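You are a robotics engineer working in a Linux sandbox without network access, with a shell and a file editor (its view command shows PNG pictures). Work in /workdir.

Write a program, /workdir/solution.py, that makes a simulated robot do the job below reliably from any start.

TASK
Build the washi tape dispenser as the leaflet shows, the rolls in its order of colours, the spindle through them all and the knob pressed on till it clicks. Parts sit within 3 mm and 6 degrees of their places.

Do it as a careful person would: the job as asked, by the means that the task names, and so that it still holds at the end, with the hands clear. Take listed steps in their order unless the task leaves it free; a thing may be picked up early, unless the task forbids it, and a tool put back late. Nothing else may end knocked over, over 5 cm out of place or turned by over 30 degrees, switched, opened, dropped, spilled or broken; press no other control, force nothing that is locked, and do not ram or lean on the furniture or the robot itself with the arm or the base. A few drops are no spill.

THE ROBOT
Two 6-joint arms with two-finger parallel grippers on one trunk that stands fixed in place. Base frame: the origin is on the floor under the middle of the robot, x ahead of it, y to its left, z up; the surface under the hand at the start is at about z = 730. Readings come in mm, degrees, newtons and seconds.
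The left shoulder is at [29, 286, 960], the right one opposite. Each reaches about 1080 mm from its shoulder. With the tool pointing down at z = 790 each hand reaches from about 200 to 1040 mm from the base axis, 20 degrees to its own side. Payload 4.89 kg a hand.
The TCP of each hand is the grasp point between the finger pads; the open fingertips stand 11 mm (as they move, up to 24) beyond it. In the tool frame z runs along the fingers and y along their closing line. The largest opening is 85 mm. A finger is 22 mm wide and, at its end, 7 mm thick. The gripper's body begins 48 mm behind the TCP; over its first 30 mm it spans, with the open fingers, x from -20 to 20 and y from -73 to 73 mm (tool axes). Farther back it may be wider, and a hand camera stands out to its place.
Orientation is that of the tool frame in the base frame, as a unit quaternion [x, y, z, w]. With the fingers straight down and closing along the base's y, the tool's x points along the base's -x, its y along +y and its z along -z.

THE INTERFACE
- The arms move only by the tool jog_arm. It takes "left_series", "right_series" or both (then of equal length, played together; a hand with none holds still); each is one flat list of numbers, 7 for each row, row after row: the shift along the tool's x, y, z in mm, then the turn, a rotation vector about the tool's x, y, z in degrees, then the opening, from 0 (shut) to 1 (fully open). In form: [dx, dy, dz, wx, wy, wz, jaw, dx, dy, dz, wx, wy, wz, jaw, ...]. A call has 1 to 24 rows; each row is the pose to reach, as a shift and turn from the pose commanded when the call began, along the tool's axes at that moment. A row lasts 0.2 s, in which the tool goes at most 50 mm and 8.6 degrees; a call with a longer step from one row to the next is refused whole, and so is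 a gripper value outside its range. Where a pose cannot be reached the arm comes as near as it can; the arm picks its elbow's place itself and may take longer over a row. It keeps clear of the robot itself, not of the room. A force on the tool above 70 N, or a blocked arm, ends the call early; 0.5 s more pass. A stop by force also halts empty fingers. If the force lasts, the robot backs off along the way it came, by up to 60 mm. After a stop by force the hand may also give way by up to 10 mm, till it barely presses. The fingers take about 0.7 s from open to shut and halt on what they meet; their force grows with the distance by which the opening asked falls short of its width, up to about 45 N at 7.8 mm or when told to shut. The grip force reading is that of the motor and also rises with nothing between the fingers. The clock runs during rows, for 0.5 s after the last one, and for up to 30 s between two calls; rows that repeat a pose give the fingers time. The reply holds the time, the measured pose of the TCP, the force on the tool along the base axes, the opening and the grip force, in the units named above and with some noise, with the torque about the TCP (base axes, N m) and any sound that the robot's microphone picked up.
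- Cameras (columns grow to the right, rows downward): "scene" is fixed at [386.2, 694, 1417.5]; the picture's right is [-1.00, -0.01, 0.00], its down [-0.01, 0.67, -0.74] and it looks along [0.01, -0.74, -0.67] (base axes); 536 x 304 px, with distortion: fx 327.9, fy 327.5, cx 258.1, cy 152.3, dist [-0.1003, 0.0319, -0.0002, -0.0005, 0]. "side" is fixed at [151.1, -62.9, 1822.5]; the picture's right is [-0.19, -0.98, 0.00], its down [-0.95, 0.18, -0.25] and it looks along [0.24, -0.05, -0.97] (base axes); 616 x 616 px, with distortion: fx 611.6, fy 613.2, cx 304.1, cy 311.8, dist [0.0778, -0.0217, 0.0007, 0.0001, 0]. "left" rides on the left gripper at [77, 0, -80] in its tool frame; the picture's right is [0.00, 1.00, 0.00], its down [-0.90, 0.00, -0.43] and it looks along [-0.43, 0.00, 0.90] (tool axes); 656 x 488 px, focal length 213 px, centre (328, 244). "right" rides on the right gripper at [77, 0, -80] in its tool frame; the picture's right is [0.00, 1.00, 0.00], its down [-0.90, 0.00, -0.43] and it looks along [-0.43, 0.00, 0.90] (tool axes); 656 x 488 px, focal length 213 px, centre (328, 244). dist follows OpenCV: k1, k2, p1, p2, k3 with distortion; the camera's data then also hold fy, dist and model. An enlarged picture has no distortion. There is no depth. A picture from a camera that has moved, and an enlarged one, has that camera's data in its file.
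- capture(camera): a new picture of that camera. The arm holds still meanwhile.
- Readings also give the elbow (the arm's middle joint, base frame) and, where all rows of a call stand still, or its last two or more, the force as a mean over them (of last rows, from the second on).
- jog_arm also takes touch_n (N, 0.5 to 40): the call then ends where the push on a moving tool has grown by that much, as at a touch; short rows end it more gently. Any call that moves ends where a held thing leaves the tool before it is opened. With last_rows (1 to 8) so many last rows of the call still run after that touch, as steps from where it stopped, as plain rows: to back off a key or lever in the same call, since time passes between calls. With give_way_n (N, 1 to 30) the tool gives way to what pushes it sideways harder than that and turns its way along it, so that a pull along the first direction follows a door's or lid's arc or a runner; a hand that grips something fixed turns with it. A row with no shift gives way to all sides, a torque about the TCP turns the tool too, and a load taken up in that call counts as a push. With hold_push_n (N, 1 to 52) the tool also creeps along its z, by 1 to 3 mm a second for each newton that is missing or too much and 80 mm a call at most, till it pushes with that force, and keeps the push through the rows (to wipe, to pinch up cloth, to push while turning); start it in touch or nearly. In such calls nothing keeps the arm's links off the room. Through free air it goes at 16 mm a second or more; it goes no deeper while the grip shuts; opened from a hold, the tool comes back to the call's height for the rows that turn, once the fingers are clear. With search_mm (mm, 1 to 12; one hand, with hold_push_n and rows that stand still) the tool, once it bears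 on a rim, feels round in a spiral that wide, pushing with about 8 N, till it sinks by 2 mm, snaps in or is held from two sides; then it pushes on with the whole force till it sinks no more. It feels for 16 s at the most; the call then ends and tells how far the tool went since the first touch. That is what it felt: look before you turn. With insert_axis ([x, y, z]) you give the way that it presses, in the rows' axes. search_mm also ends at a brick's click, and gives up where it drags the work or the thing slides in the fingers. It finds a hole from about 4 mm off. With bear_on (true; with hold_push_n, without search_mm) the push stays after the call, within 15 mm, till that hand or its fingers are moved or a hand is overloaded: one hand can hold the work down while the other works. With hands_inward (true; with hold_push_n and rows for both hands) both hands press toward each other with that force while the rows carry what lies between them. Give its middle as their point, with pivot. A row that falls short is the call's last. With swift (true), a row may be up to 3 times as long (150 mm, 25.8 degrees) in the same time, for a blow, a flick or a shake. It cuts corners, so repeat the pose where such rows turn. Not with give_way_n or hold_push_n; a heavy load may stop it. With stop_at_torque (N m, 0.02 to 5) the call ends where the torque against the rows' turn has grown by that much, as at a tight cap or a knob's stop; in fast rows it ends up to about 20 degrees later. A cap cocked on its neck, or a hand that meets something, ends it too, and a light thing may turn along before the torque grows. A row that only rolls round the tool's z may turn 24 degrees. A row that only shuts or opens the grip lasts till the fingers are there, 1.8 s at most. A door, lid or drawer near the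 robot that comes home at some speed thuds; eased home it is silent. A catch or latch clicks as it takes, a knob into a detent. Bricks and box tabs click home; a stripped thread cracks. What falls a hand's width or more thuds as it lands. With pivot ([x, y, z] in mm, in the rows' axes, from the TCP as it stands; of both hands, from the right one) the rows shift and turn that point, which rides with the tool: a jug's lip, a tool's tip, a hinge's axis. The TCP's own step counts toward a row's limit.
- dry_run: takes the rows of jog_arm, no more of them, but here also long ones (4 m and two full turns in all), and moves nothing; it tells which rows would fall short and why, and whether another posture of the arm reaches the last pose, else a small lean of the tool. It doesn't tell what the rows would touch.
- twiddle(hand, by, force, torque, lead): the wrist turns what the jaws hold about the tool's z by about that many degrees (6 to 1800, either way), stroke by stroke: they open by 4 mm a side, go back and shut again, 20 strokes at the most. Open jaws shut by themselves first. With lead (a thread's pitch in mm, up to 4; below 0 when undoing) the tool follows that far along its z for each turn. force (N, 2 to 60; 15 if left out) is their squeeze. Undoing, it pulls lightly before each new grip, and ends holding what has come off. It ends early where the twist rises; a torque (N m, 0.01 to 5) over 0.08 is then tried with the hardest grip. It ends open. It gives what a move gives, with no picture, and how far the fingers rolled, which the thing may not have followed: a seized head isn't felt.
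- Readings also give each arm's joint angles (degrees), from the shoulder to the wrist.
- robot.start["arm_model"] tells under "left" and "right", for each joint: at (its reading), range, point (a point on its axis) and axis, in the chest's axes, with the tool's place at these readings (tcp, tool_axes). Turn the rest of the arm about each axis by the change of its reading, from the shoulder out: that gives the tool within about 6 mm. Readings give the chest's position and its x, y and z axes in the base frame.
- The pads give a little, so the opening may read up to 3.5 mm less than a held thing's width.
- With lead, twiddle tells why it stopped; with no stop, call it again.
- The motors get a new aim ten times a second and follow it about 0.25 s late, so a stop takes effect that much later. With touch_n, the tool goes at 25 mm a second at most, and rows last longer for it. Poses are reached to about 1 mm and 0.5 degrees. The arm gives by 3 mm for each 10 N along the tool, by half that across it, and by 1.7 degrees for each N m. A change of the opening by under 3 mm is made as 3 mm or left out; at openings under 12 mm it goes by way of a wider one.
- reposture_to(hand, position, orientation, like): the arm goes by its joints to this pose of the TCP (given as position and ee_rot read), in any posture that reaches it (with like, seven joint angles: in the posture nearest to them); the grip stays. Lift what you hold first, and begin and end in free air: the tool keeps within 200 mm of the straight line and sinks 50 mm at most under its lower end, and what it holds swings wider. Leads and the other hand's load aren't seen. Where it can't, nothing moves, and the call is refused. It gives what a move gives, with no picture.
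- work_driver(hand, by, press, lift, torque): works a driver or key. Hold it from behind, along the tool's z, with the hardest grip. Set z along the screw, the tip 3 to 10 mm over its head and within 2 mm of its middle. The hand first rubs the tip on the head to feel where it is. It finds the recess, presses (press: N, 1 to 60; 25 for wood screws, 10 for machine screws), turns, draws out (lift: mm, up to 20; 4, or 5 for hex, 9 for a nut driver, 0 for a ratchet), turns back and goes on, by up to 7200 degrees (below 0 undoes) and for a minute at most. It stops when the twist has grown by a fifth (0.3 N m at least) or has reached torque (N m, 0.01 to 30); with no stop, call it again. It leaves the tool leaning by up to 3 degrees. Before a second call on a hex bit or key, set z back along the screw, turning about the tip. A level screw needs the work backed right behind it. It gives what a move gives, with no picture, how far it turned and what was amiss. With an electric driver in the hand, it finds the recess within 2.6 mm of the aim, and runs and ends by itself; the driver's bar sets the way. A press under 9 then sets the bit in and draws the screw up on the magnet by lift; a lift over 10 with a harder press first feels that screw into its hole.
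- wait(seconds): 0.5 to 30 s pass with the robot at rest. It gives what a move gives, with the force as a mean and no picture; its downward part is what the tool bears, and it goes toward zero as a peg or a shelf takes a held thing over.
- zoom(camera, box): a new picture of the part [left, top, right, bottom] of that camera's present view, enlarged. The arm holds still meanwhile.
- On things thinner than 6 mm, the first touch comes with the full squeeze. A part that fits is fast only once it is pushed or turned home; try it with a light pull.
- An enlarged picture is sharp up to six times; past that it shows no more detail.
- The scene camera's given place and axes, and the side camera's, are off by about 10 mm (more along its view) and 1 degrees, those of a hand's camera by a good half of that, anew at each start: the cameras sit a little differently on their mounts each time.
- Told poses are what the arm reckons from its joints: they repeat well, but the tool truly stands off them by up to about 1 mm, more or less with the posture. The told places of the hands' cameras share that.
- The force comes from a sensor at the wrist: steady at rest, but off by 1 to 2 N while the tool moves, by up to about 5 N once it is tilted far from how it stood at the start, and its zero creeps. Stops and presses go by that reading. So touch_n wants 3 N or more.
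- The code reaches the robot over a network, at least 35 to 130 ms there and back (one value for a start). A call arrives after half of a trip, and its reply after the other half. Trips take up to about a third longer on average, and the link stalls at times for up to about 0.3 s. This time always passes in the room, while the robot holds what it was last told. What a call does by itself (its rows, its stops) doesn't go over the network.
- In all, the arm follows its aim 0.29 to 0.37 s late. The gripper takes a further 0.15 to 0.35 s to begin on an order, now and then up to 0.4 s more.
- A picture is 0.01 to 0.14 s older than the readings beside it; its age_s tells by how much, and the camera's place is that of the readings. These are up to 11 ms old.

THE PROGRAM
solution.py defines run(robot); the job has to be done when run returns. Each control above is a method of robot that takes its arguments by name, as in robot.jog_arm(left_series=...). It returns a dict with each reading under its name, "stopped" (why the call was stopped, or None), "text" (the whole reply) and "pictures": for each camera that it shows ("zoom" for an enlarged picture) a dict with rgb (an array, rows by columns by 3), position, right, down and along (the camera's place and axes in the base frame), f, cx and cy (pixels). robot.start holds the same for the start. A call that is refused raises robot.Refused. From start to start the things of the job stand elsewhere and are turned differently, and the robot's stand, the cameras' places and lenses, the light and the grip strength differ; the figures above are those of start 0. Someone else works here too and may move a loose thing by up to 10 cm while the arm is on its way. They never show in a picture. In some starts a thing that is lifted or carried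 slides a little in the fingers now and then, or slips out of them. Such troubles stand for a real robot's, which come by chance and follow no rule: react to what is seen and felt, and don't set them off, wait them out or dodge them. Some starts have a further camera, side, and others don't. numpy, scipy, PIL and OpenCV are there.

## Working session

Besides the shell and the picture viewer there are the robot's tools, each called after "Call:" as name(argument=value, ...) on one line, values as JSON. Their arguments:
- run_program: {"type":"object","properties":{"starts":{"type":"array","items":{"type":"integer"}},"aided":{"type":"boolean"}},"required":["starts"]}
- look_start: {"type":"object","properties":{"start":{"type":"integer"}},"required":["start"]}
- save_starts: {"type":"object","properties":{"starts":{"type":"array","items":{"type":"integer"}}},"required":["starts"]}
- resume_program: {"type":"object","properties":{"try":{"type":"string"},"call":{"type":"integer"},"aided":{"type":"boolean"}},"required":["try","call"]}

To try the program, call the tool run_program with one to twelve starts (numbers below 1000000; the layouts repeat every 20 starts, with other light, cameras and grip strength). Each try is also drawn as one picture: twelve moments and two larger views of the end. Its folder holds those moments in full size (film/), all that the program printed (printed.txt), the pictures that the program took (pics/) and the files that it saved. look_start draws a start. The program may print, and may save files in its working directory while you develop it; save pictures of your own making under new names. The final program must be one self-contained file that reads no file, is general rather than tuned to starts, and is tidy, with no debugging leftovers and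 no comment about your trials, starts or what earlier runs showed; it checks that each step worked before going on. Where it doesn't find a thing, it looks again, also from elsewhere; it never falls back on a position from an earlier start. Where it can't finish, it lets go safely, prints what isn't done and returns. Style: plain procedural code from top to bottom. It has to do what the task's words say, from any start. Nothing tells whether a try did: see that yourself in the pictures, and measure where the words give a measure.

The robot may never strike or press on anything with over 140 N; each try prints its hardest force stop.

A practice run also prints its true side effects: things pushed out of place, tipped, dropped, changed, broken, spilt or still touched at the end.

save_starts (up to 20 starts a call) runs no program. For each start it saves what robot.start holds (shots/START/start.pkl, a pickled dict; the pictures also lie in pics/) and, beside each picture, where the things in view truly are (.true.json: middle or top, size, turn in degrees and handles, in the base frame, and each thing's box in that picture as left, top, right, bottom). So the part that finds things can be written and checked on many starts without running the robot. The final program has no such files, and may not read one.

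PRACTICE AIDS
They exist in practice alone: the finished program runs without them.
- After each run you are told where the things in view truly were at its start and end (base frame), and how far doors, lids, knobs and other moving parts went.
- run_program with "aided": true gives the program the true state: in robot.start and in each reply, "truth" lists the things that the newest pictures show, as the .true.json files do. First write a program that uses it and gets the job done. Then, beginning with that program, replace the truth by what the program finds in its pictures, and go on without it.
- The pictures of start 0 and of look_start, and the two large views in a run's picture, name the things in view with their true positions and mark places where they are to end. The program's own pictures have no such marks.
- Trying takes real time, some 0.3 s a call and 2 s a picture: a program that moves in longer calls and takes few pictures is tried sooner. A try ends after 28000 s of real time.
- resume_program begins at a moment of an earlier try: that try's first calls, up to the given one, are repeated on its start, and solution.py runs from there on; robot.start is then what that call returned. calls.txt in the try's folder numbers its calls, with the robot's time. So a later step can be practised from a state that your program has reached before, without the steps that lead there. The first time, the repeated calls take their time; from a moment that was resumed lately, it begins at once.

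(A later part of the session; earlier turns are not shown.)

```bash
cd /workdir; ls dev; ls runs | tail -30
```

```text
build.py
cal0.pkl
cal0.py
cal1.pkl
cal1.py
calls.py
data1.pkl
dbg.py
ed.py
explore_lib.py
gt1.pkl
lib2.py
m2.py
meas.py
mont.py
p1_shapes.py
p2_motion.py
p3_camera.py
p4_fit.py
p5_board.py
p6_find.py
p7_grip.py
p8_build.py
rp.py
sol.py
t1.py
t10.py
t11.py
t12.py
t13.py
t14.py
t15.py
t16.py
t17.py
t2.py
t3.py
t4.py
t5.py
t6.py
t7.py
t8.py
t9.py
truth.py
vis.py
vm.py
x_survey.py
011_start5
011_start7
011_start8
012_start0
013_start0
013_start3
014_start0
014_start3
015_start3
016_start3
017_start0
017_start1
017_start2
017_start5
018_start1
018_start13
018_start16
018_start18
018_start2
018_start4
018_start5
018_start6
019_start10
019_start11
019_start16
019_start2
019_start4
019_start7
019_start8
019_start9
```

```bash
cd /workdir/dev; cat p1_shapes.py p2_motion.py
```

```text
"""Builds the washi tape dispenser: cheeks, rolls, spindle, knob, back rail and front bar.

Lengths are mm and angles degrees. A pose is a 4 x 4 matrix in the robot's base frame.
Every part is found in the hand cameras' pictures by fitting a model of its shape.
"""
import itertools

import cv2
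import numpy as np
from scipy.ndimage import gaussian_filter1d
from scipy.optimize import least_squares
from scipy.spatial.transform import Rotation

# ---------------------------------------------------------------- poses

UP = np.array([0.0, 0.0, 1.0])


def shift(x=0.0, y=0.0, z=0.0):
    pose = np.eye(4)
    pose[:3, 3] = x, y, z
    return pose


def twist(step):
    """The pose for a shift and a rotation vector."""
    pose = shift(*step[:3])
    pose[:3, :3] = Rotation.from_rotvec(step[3:], degrees=True).as_matrix()
    return pose


def untwist(pose):
    return np.r_[pose[:3, 3], Rotation.from_matrix(pose[:3, :3]).as_rotvec(degrees=True)]


def turn(axis, angle):
    return twist(np.eye(6)[3 + 'xyz'.index(axis)] * angle)


def inverse(pose):
    return np.linalg.inv(pose)


def carry(pose, points):
    return np.asarray(points, float) @ pose[:3, :3].T + pose[:3, 3]


def placed(pose, point):
    """The same orientation at another point."""
    return shift(*(point - pose[:3, 3])) @ pose


def raised(pose, height):
    return shift(z=height) @ pose


def length(vectors):
    return np.linalg.norm(vectors, axis=-1)


def angle_between(a, b):
    return np.degrees(np.arctan2(length(np.cross(a, b)), np.dot(a, b)))


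def swing(a, b):
    """The smallest turn that takes direction a to direction b."""
    axis = np.cross(a, b)
    return twist(np.r_[0, 0, 0, axis / max(length(axis), 1e-9) * angle_between(a, b)])


def heading(vector):
    return np.degrees(np.arctan2(vector[1], vector[0]))


def down(yaw=0.0, lean=0.0):
    """Fingers downward. At yaw 0 the camera is on the robot's side; a lean raises the camera."""
    return turn('z', yaw) @ turn('y', 180 + lean)


def tilt_of(pose):
    """How far the fingers are from pointing straight down."""
    return angle_between(pose[:3, 2], -UP)


# ---------------------------------------------------------------- shapes

MAP_SCALE = 4
MAP_BORDER = 25


def ring(radius):
    angles = np.linspace(0, 2 * np.pi, 48, endpoint=False)
    return radius * np.c_[np.cos(angles), np.sin(angles)]


def box(u0, u1, v0, v1):
    return np.array([(u0, v0), (u1, v0), (u1, v1), (u0, v1)], float)


def mirrored(half):
    """An outline from its right half, listed from the bottom up."""
    return np.vstack([half, np.array(half)[::-1] * [-1, 1]])


def prism(colour, axis, low, high, outline, *holes):
    """An anticlockwise outline with holes, drawn out along an axis, with a map of distances to it."""
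    loops = [np.array(outline, float)] + [hole[::-1] for hole in holes]
    origin = loops[0].min(0) - MAP_BORDER
    width, height = ((np.ptp(loops[0], axis=0) + 2 * MAP_BORDER) * MAP_SCALE).astype(int)
    mask = np.zeros((height, width), np.uint8)
    for index, loop in enumerate(loops):
        cv2.fillPoly(mask, [np.round((loop - origin) * MAP_SCALE).astype(np.int32)], int(index == 0))
    distance = cv2.distanceTransform(1 - mask, cv2.DIST_L2, 5) - cv2.distanceTransform(mask, cv2.DIST_L2, 5)
    order = {'x': [1, 2, 0], 'y': [0, 2, 1], 'z': [0, 1, 2]}[axis]
    return dict(colour=colour, order=order, low=low, high=high, loops=loops, origin=origin, map=distance / MAP_SCALE)


def gap(prisms, points):
    """The distance of points from a solid, below zero inside; it is capped far from the solid."""
    nearest = np.full(points.shape[:-1], float(MAP_BORDER))
    for piece in prisms:
        u, v, w = (points[..., index] for index in piece['order'])
        rows, columns = piece['map'].shape
        across = piece['map'][((v - piece['origin'][1]) * MAP_SCALE + 0.5).clip(0, rows - 1).astype(int),
                              ((u - piece['origin'][0]) * MAP_SCALE + 0.5).clip(0, columns - 1).astype(int)]
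        nearest = np.minimum(nearest, np.maximum(across, np.maximum(piece['low'] - w, w - piece['high'])))
    return nearest


def spread(low, high, spacing):
    count = max(1, round((high - low) / spacing))
    return low + (np.arange(count) + 0.5) * (high - low) / count


def solid(spacing, *prisms):
    """A shape made of prisms, with samples on its edges and on its faces.

    An edge sample is a point, the edge's direction and the normals of the two faces that meet there.
    A face sample is a point and its normal. Each sample has the colour of its prism.
    """
    edges, faces, edge_colours, face_colours = [], [], [], []
    for piece in prisms:
        low, high, own_edges, own_faces = piece['low'], piece['high'], [], []
        for loop in piece['loops']:
            sides = np.roll(loop, -1, 0) - loop
            along = np.c_[sides / length(sides)[:, None], np.zeros(len(loop))]
            outward = np.cross(along, UP)
            for i, corner in enumerate(loop):
                for w in spread(low, high, spacing):
                    own_edges.append([(*corner, w), UP, outward[i - 1], outward[i]])
                for s in spread(0, length(sides[i]), spacing):
                    point = corner + s * along[i, :2]
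                    own_edges += [[(*point, low), along[i], outward[i], -UP], [(*point, high), along[i], outward[i], UP]]
                    own_faces += [[(*point, w), outward[i]] for w in spread(low, high, spacing)]
        (u0, v0), (u1, v1) = piece['loops'][0].min(0), piece['loops'][0].max(0)
        for point in itertools.product(spread(u0, u1, spacing), spread(v0, v1, spacing)):
            if piece['map'][tuple(((point - piece['origin']) * MAP_SCALE).astype(int)[::-1])] < -0.6:
                own_faces += [[(*point, low), -UP], [(*point, high), UP]]
        back = np.argsort(piece['order'])
        edges.append(np.array(own_edges)[..., back])
        faces.append(np.array(own_faces).reshape(-1, 2, 3)[..., back])
        edge_colours += [piece['colour']] * len(own_edges)
        face_colours += [piece['colour']] * len(own_faces)
    edges, faces = np.vstack(edges), np.vstack(faces)
    point, _, first, second = edges.transpose(1, 0, 2)
    bare_edges = gap(prisms, point + 0.6 * (first + second)) > 0
    bare_faces = gap(prisms, faces[:, 0] + 0.8 * faces[:, 1]) > 0
    seam = (gap(prisms, point + 0.7 * (first - second)) < 0) & (np.abs((first * second).sum(1)) < 0.1)
    return dict(prisms=list(prisms), radius=length(point).max(), edges=edges[bare_edges], faces=faces[bare_faces],
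                seam=seam[bare_edges], edge_colours=np.array(edge_colours)[bare_edges],
                face_colours=np.array(face_colours)[bare_faces])


def roll_shape(colour):
    return solid(2.5, prism(colour, 'z', -7.5, 7.5, ring(21.5), ring(16.9)),
                 prism('wood', 'z', -7.5, 7.5, ring(16.9), ring(15.4)))


def bar_shape(colour):
    return solid(3, prism(colour, 'z', -6, 6, mirrored([(8, -87.5), (8, -82.5), (5, -82.5), (5, 82.5), (8, 82.5), (8, 87.5)])))


MAT_Z, TABLE_Z = 738.0, 730.0
MAT_CENTRE, MAT_HALF = np.array([20.0, 0.0]), np.array([160.0, 400.0])
AXIS_HEIGHT, SLOT_Y, POCKET_PITCH, NOTCH_X, BAR_HEIGHT = 41.0, 76.5, 19.1, 33.0, 54.0
ROLLS = ('pink', 'orange', 'yellow', 'green', 'teal', 'blue', 'purple')

SHAPES = {colour: roll_shape(colour) for colour in ROLLS}
SHAPES['rail'], SHAPES['bar'] = bar_shape('brown'), bar_shape('gold')
SHAPES['knob'] = solid(2.5, prism('red', 'z', -8, 8, ring(17)))
SHAPES['spindle'] = solid(4, prism('red', 'z', -91, -77.6, ring(17)), prism('wood', 'z', -77.6, 81.5, ring(12)),
                          prism('wood', 'z', 81.5, 92.6, ring(6)))
SHAPES['cheek'] = solid(3, prism('white', 'y', -4, 4, mirrored(
    [(26, 0), (28, 2), (28, 10), (44, 10), (44, 50), (39.7, 50), (38.5, 48.8), (38.5, 40), (27.5, 40), (27.5, 48.8),
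     (26.3, 50), (20, 50), (12, 57)]) - [0, 33.5], ring(13)))
SHAPES['base'] = solid(
    4, prism('wood', 'z', 0, 17.2, mirrored([(44, -98), (48.2, -96.2), (50, -92), (50, 92), (48.2, 96.2), (44, 98)]),
             box(-28.5, 28.5, -81, -72), box(-28.5, 28.5, 72, 81)),
    prism('wood', 'y', -68, 68, mirrored([(22.3, 15), (22.3, 28), (19.6, 28), (4.2, 17.2)])),
    *[prism('wood', 'y', y - 1.2, y + 1.2, box(-19, 19, 16, 26.7)) for y in POCKET_PITCH * np.arange(-3.5, 4)])
SHAPES['blocks'] = solid(4, *[
    prism('wood', 'z', 0, 9, (np.array([(51, 74), (59, 74), (59, 108), (25, 108), (25, 100), (51, 100)]) * [x, y])[::x * y])
    for x in (-1, 1) for y in (-1, 1)])
SHAPES['board'] = solid(4, *SHAPES['base']['prisms'], *SHAPES['blocks']['prisms'])

FINGER = [prism('black', 'x', -11, 11, [(0, -75), (34, -75), (34, -46), (15, -22), (7, -8), (7, 0), (0, 0)]),
          prism('black', 'x', -20, 20, [(0, -75), (30, -75), (30, -46), (6, -46)])]
PALM = solid(14, prism('black', 'x', -20, 20, box(-73, 73, -78, -42)), prism('black', 'z', -300, -78, box(-45, 45, -45, 45)),
             prism('black', 'y', -22, 22, [(45, -112), (106, -112), (106, -92), (96, -71), (45, -71)]))
FINGER_POINTS = solid(7, *FINGER)['edges'][:, 0]


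def tip_reach(width):
    """How far the fingertips stand beyond the TCP at an opening."""
    return np.interp(width, [0, 20, 43, 60, 85], [24, 23.7, 22, 19, 11])


def finger_poses(width):
    return [turn('z', yaw) @ shift(0, width / 2, tip_reach(width)) for yaw in (0, 180)]


def hand_points(width):
    return np.vstack([PALM['edges'][:, 0]] + [carry(pose, FINGER_POINTS) for pose in finger_poses(width)])


# ---------------------------------------------------------------- what is known

SIDE = {'left': 1, 'right': -1}
OTHER = {'left': 'right', 'right': 'left'}
ORDER = ('left cheek', 'right cheek', *ROLLS, 'spindle', 'knob', 'rail', 'bar')
TIME_LIMIT = 2400.0                         # no new attempt is begun after this time
MOST_TILT = 68.0                            # a hand that leans more brings its wrist too near the table
COMPLIANCE = np.array([0.15, 0.15, 0.3])    # mm that a hand gives for each newton, along the tool's axes

robot = None      # the interface
reading = {}      # the newest readings
aim = {}          # hand -> the pose last commanded
opening = {}      # hand -> the opening last commanded
mount = {}        # hand -> the correction of its camera's place
load = {}         # hand -> (name, pose in the tool frame) of the part that it holds
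where = {}        # name -> pose of a part at rest; also 'board' and 'base'
mistaken = []     # names and poses that a second look did not bear out
failed = {}       # name -> closing directions of the grasps that failed on it
unloaded = {}     # hand -> its force reading before it touched anything
handled = set()   # the parts that have been picked up, and so may lie any way up
heard = set()     # the sounds since the knob was picked up
done = set()      # the parts that have been seen in their places


class Trouble(Exception):
    """A step did not go as planned; the job is taken up again after a new look."""


def kind(name):
    return 'roll' if name in ROLLS else 'rail' if name == 'bar' else name.split()[-1]


def shape_of(name):
    return SHAPES[name.split()[-1]]


def tool(hand):
    pose = shift(*reading[hand + '_position'])
    pose[:3, :3] = Rotation.from_quat(reading[hand + '_ee_rot']).as_matrix()
    return pose


def force(hand):
    return np.array(reading[hand + '_wrist_force'], float)


def on_board(x=0.0, y=0.0, z=0.0):
    return carry(where['board'], [x, y, z])


def seat(name):
    """Where a part belongs."""
    if kind(name) == 'cheek':
        return where['base'] @ shift(0, SLOT_Y * SIDE[name.split()[0]], AXIS_HEIGHT)
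    if kind(name) == 'roll':
        return where['base'] @ shift(0, POCKET_PITCH * (3 - ROLLS.index(name)), AXIS_HEIGHT) @ turn('x', 90)
    if kind(name) == 'rail':
        return where['base'] @ shift(NOTCH_X if name == 'rail' else -NOTCH_X, 0, BAR_HEIGHT)
    return where['base'] @ shift(0, {'spindle': -3.5, 'knob': 87.5}[name], AXIS_HEIGHT - 0.5) @ turn('x', -90)


def near_seat(name, pose):
    """Whether a part is in or close to its place; the spindle may stand out along its axis."""
    offset = (pose - seat(name))[:3, 3] * [1, 0.1 if name == 'spindle' else 1, 1]
    return length(offset) < 12


WALL_Y = -610.0
FIXTURES = (SHAPES['blocks']['prisms']
            + [prism('wood', 'z', 0, 12, box(x - 10, x + 10, 196, 244)) for x in (-75, 5)]
            + [prism('wood', 'z', 0, 12, box(116, 144, y - 5.5, y + 5.5)) for y in (-39.5, 58.5)]
            + [prism('wood', 'z', 0, 7, box(78, 152, y - 3, y + 3)) for y in (195, 295)])


def floor_height(points):
    """The height of the mat or the table under points."""
    local = carry(inverse(where['board']), points)
    return np.where((np.abs(local[..., :2] - MAT_CENTRE) < MAT_HALF + 1).all(-1), MAT_Z, TABLE_Z)


def clearance(points, ignore=()):
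    """For each set of points, the least distance to the leaflet, the wall, the board's fittings and the parts."""
    local = carry(inverse(where['board']), points)
    x, y, z = local[..., 0], local[..., 1], local[..., 2]
    leaflet = np.maximum.reduce([195 + 0.36 * z - x, np.abs(y) - 275, z - 265])
    room = np.minimum.reduce([leaflet, y - WALL_Y, gap(FIXTURES, local)])
    for name, pose in where.items():
        if name != 'board' and name not in ignore:
            near = length(points - pose[:3, 3]) < shape_of(name)['radius'] + MAP_BORDER
            room[near] = np.minimum(room[near], gap(shape_of(name)['prisms'], carry(inverse(pose), points[near])))
    return room.min(-1)


# ---------------------------------------------------------------- moving


def rows_for(hand, poses):
    rows = [np.r_[untwist(inverse(aim[hand]) @ pose), opening[hand] / 85] for pose in poses]
    return {hand + '_series': [float(value) for value in np.ravel(rows)]}


def play(paths, **options):
    """One call of the arms, with a list of poses for each hand that moves. Tells whether they got to the end."""
    series = {key: rows for hand in paths for key, rows in rows_for(hand, paths[hand]).items()}
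    reading.update(robot.jog_arm(**series, **options))
    heard.update(sound for sound in ('snap', 'click') if sound in reading['text'])
    arrived = not reading['stopped'] and 'out of reach' not in reading['text']
    for hand, poses in paths.items():
        if arrived:
            aim[hand] = poses[-1]
        elif "row's line" in reading['text']:
            way, gone = (poses[-1] - aim[hand])[:3, 3], (tool(hand) - aim[hand])[:3, 3]
            aim[hand] = placed(poses[0], aim[hand][:3, 3] + way * (gone @ way) / (way @ way + 1e-9))
        else:
            aim[hand] = tool(hand)
    for hand in SIDE.keys() - paths.keys():
        if not arrived:
            aim[hand] = placed(aim[hand], tool(hand)[:3, 3])
    for hand, (name, grip) in list(load.items()):
        if reading[hand + '_width'] < opening[hand] + 1.2:
            del load[hand]
            where[name] = tool(hand) @ grip
            raise Trouble('the %s slipped out of the fingers' % name)
    return arrived


def jog(hand, poses, **options):
    """Follows a path of any length. The rows are relative, so the aim is kept true by the readings."""
    for first in range(0, len(poses), 20):
        start = aim[hand]
        if not play({hand: poses[first:first + 20]}, **options):
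            return False
        far = length((aim[hand] - start)[:3, 3]) > 100
        error = untwist(inverse(aim[hand]) @ tool(hand))
        aim[hand] = aim[hand] @ twist(error * np.repeat([0.9 if far else 0.5, 0.25], 3))
    return True


def between(start, goal, count):
    """Poses from start to goal: the tool's axis swings the short way while the tool spins about it."""
    tilt = untwist(swing(start[:3, 2], goal[:3, 2]))
    spin = untwist(inverse(twist(tilt) @ start) @ goal)[5]
    return [placed(twist(tilt * t) @ start @ turn('z', spin * t), start[:3, 3] * (1 - t) + goal[:3, 3] * t)
            for t in np.arange(1, count + 1) / count]


def line(start, goal, stride=40.0):
    step = untwist(inverse(start) @ goal)
    return between(start, goal, int(max(length(step[:3]) / stride, length(step[3:]) / 7)) + 1)


def move(hand, goal, stride=40.0):
    """Moves straight through free air."""
    if not jog(hand, line(aim[hand], goal, stride)):
        raise Trouble('the %s arm was stopped' % hand)


def feel(hand, goal, touch=4.0, stride=4.0):
    """Moves straight until something is touched. Gives the way that was left."""
    if jog(hand, line(aim[hand], goal, stride), touch_n=touch):
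        return 0.0
    return length(goal[:3, 3] - tool(hand)[:3, 3])


def set_jaws(hand, width):
    opening[hand] = width
    play({hand: [aim[hand]]})
    return reading[hand + '_width']


def wrist_offset(hand, pose):
    """The level vector from the arm's first axis to its wrist."""
    return carry(pose, [0, 0, -242])[:2] - [60, 420 * SIDE[hand]]


def arm_plane(hand, pose):
    """The turn of the upright plane in which the arm bends, and how far out in it the wrist is."""
    offset = wrist_offset(hand, pose)
    radius = max(length(offset), 135)
    return turn('z', heading(offset) + SIDE[hand] * np.degrees(np.arcsin(134 / radius))), np.sqrt(radius ** 2 - 134 ** 2)


def wrist_turn(hand, pose):
    """The angle of the arm's last joint."""
    return heading(np.cross(arm_plane(hand, pose)[0][:3, 1], pose[:3, 2]) @ pose[:3, :3])


def wall_room(hand, pose):
    """How far the end of the forearm stays from the wall."""
    plane, out = arm_plane(hand, pose)
    end = carry(plane, [out - 100 * abs(pose[2, 2]), 0, 0]) + [60, 420 * SIDE[hand], MAT_Z]
    return carry(inverse(where['board']), end)[1] - WALL_Y - 65


def awkwardness(hand, pose):
    """A cost that grows near the wall, near either shoulder, and near the limits of reach and of the last joint."""
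    radius, turned = length(wrist_offset(hand, pose)), abs(wrist_turn(hand, pose))
    excess = [320 - radius, 2 * (280 - radius), radius - 870, 2 * (radius - 910), turned - 120, 5 * (turned - 160),
              2 * (400 - length(wrist_offset(OTHER[hand], pose))), 25 - wall_room(hand, pose)]
    return np.maximum(excess, 0).sum()


def effort(hand, pose):
    return awkwardness(hand, pose) + 0.08 * abs(wrist_turn(hand, pose) - wrist_turn(hand, aim[hand]))


def reachable(hand, poses):
    if max(tilt_of(pose) for pose in poses) > max(MOST_TILT, tilt_of(aim[hand]) + 1):
        return False
    if min(wall_room(hand, pose) for pose in poses) < min(0, wall_room(hand, aim[hand]) - 1):
        return False
    picks = np.unique(np.linspace(0, len(poses) - 1, 24).round().astype(int))
    return 'fall short' not in robot.dry_run(**rows_for(hand, [poses[i] for i in picks]))['text']


def swept_points(hand, poses):
    points = hand_points(max(opening[hand], reading[hand + '_width']))
    if hand in load:
        name, grip = load[hand]
        points = np.vstack([points, carry(grip, shape_of(name)['edges'][::9, 0])])
    return np.array([carry(pose, points) for pose in poses])


def crossing(hand, start, goal):
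    """A level path that keeps away from the arm's own axis and turns the last joint evenly."""
    least = min(330, length(wrist_offset(hand, start)), length(wrist_offset(hand, goal)))
    count = len(line(start, goal))
    while count < 100:
        poses = []
        turns = np.linspace(wrist_turn(hand, start), wrist_turn(hand, goal), count + 1)[1:]
        for pose, turned in zip(between(start, goal, count), turns):
            offset = wrist_offset(hand, pose)
            pose = shift(*offset * max(0, least / length(offset) - 1)) @ pose
            poses.append(pose @ turn('z', wrist_turn(hand, pose) - turned))
        steps = np.array([untwist(inverse(a) @ b) for a, b in zip([start] + poses, poses)])
        if length(steps[:, :3]).max() < 45 and length(steps[:, 3:]).max() < 8.4:
            return poses
        count += 1 + count // 5
    raise Trouble('the %s arm found no smooth way' % hand)


def travel(hand, goal, then=()):
    """Goes up, across and down to a pose, as low as is safe. Where it can't, it stays and says so."""
    start = aim[hand]
    if tilt_of(goal) > MOST_TILT:
        return False
    for height in max(start[2, 3], goal[2, 3]) + np.array([0, 20, 40, 70, 110, 170, 260]):
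        above_start, above_goal = raised(start, height - start[2, 3]), raised(goal, height - goal[2, 3])
        across = crossing(hand, above_start, above_goal)
        points = swept_points(hand, across)
        if points[..., 2].min() > MAT_Z + 24 and clearance(points).min() > 10:
            path = line(start, above_start) * bool(height > start[2, 3] + 1) + across
            path += line(above_goal, goal, 25) * bool(height > goal[2, 3] + 1)
            if not reachable(hand, path + list(then)):
                return False
            if not jog(hand, path):
                raise Trouble('the %s arm was stopped on its way' % hand)
            return True
    return False


def go(hand, goal, then=()):
    if not travel(hand, goal, then):
        raise Trouble('the %s arm found no way' % hand)


def park(hand):
    x, y, _ = on_board(-110, 360 * SIDE[hand])
    rest = shift(max(x, 420), y, 930) @ down()
    if length(aim[hand][:3, 3] - rest[:3, 3]) > 5:
        go(hand, rest)


def make_room(hand):
    if OTHER[hand] not in load:
        park(OTHER[hand])
```

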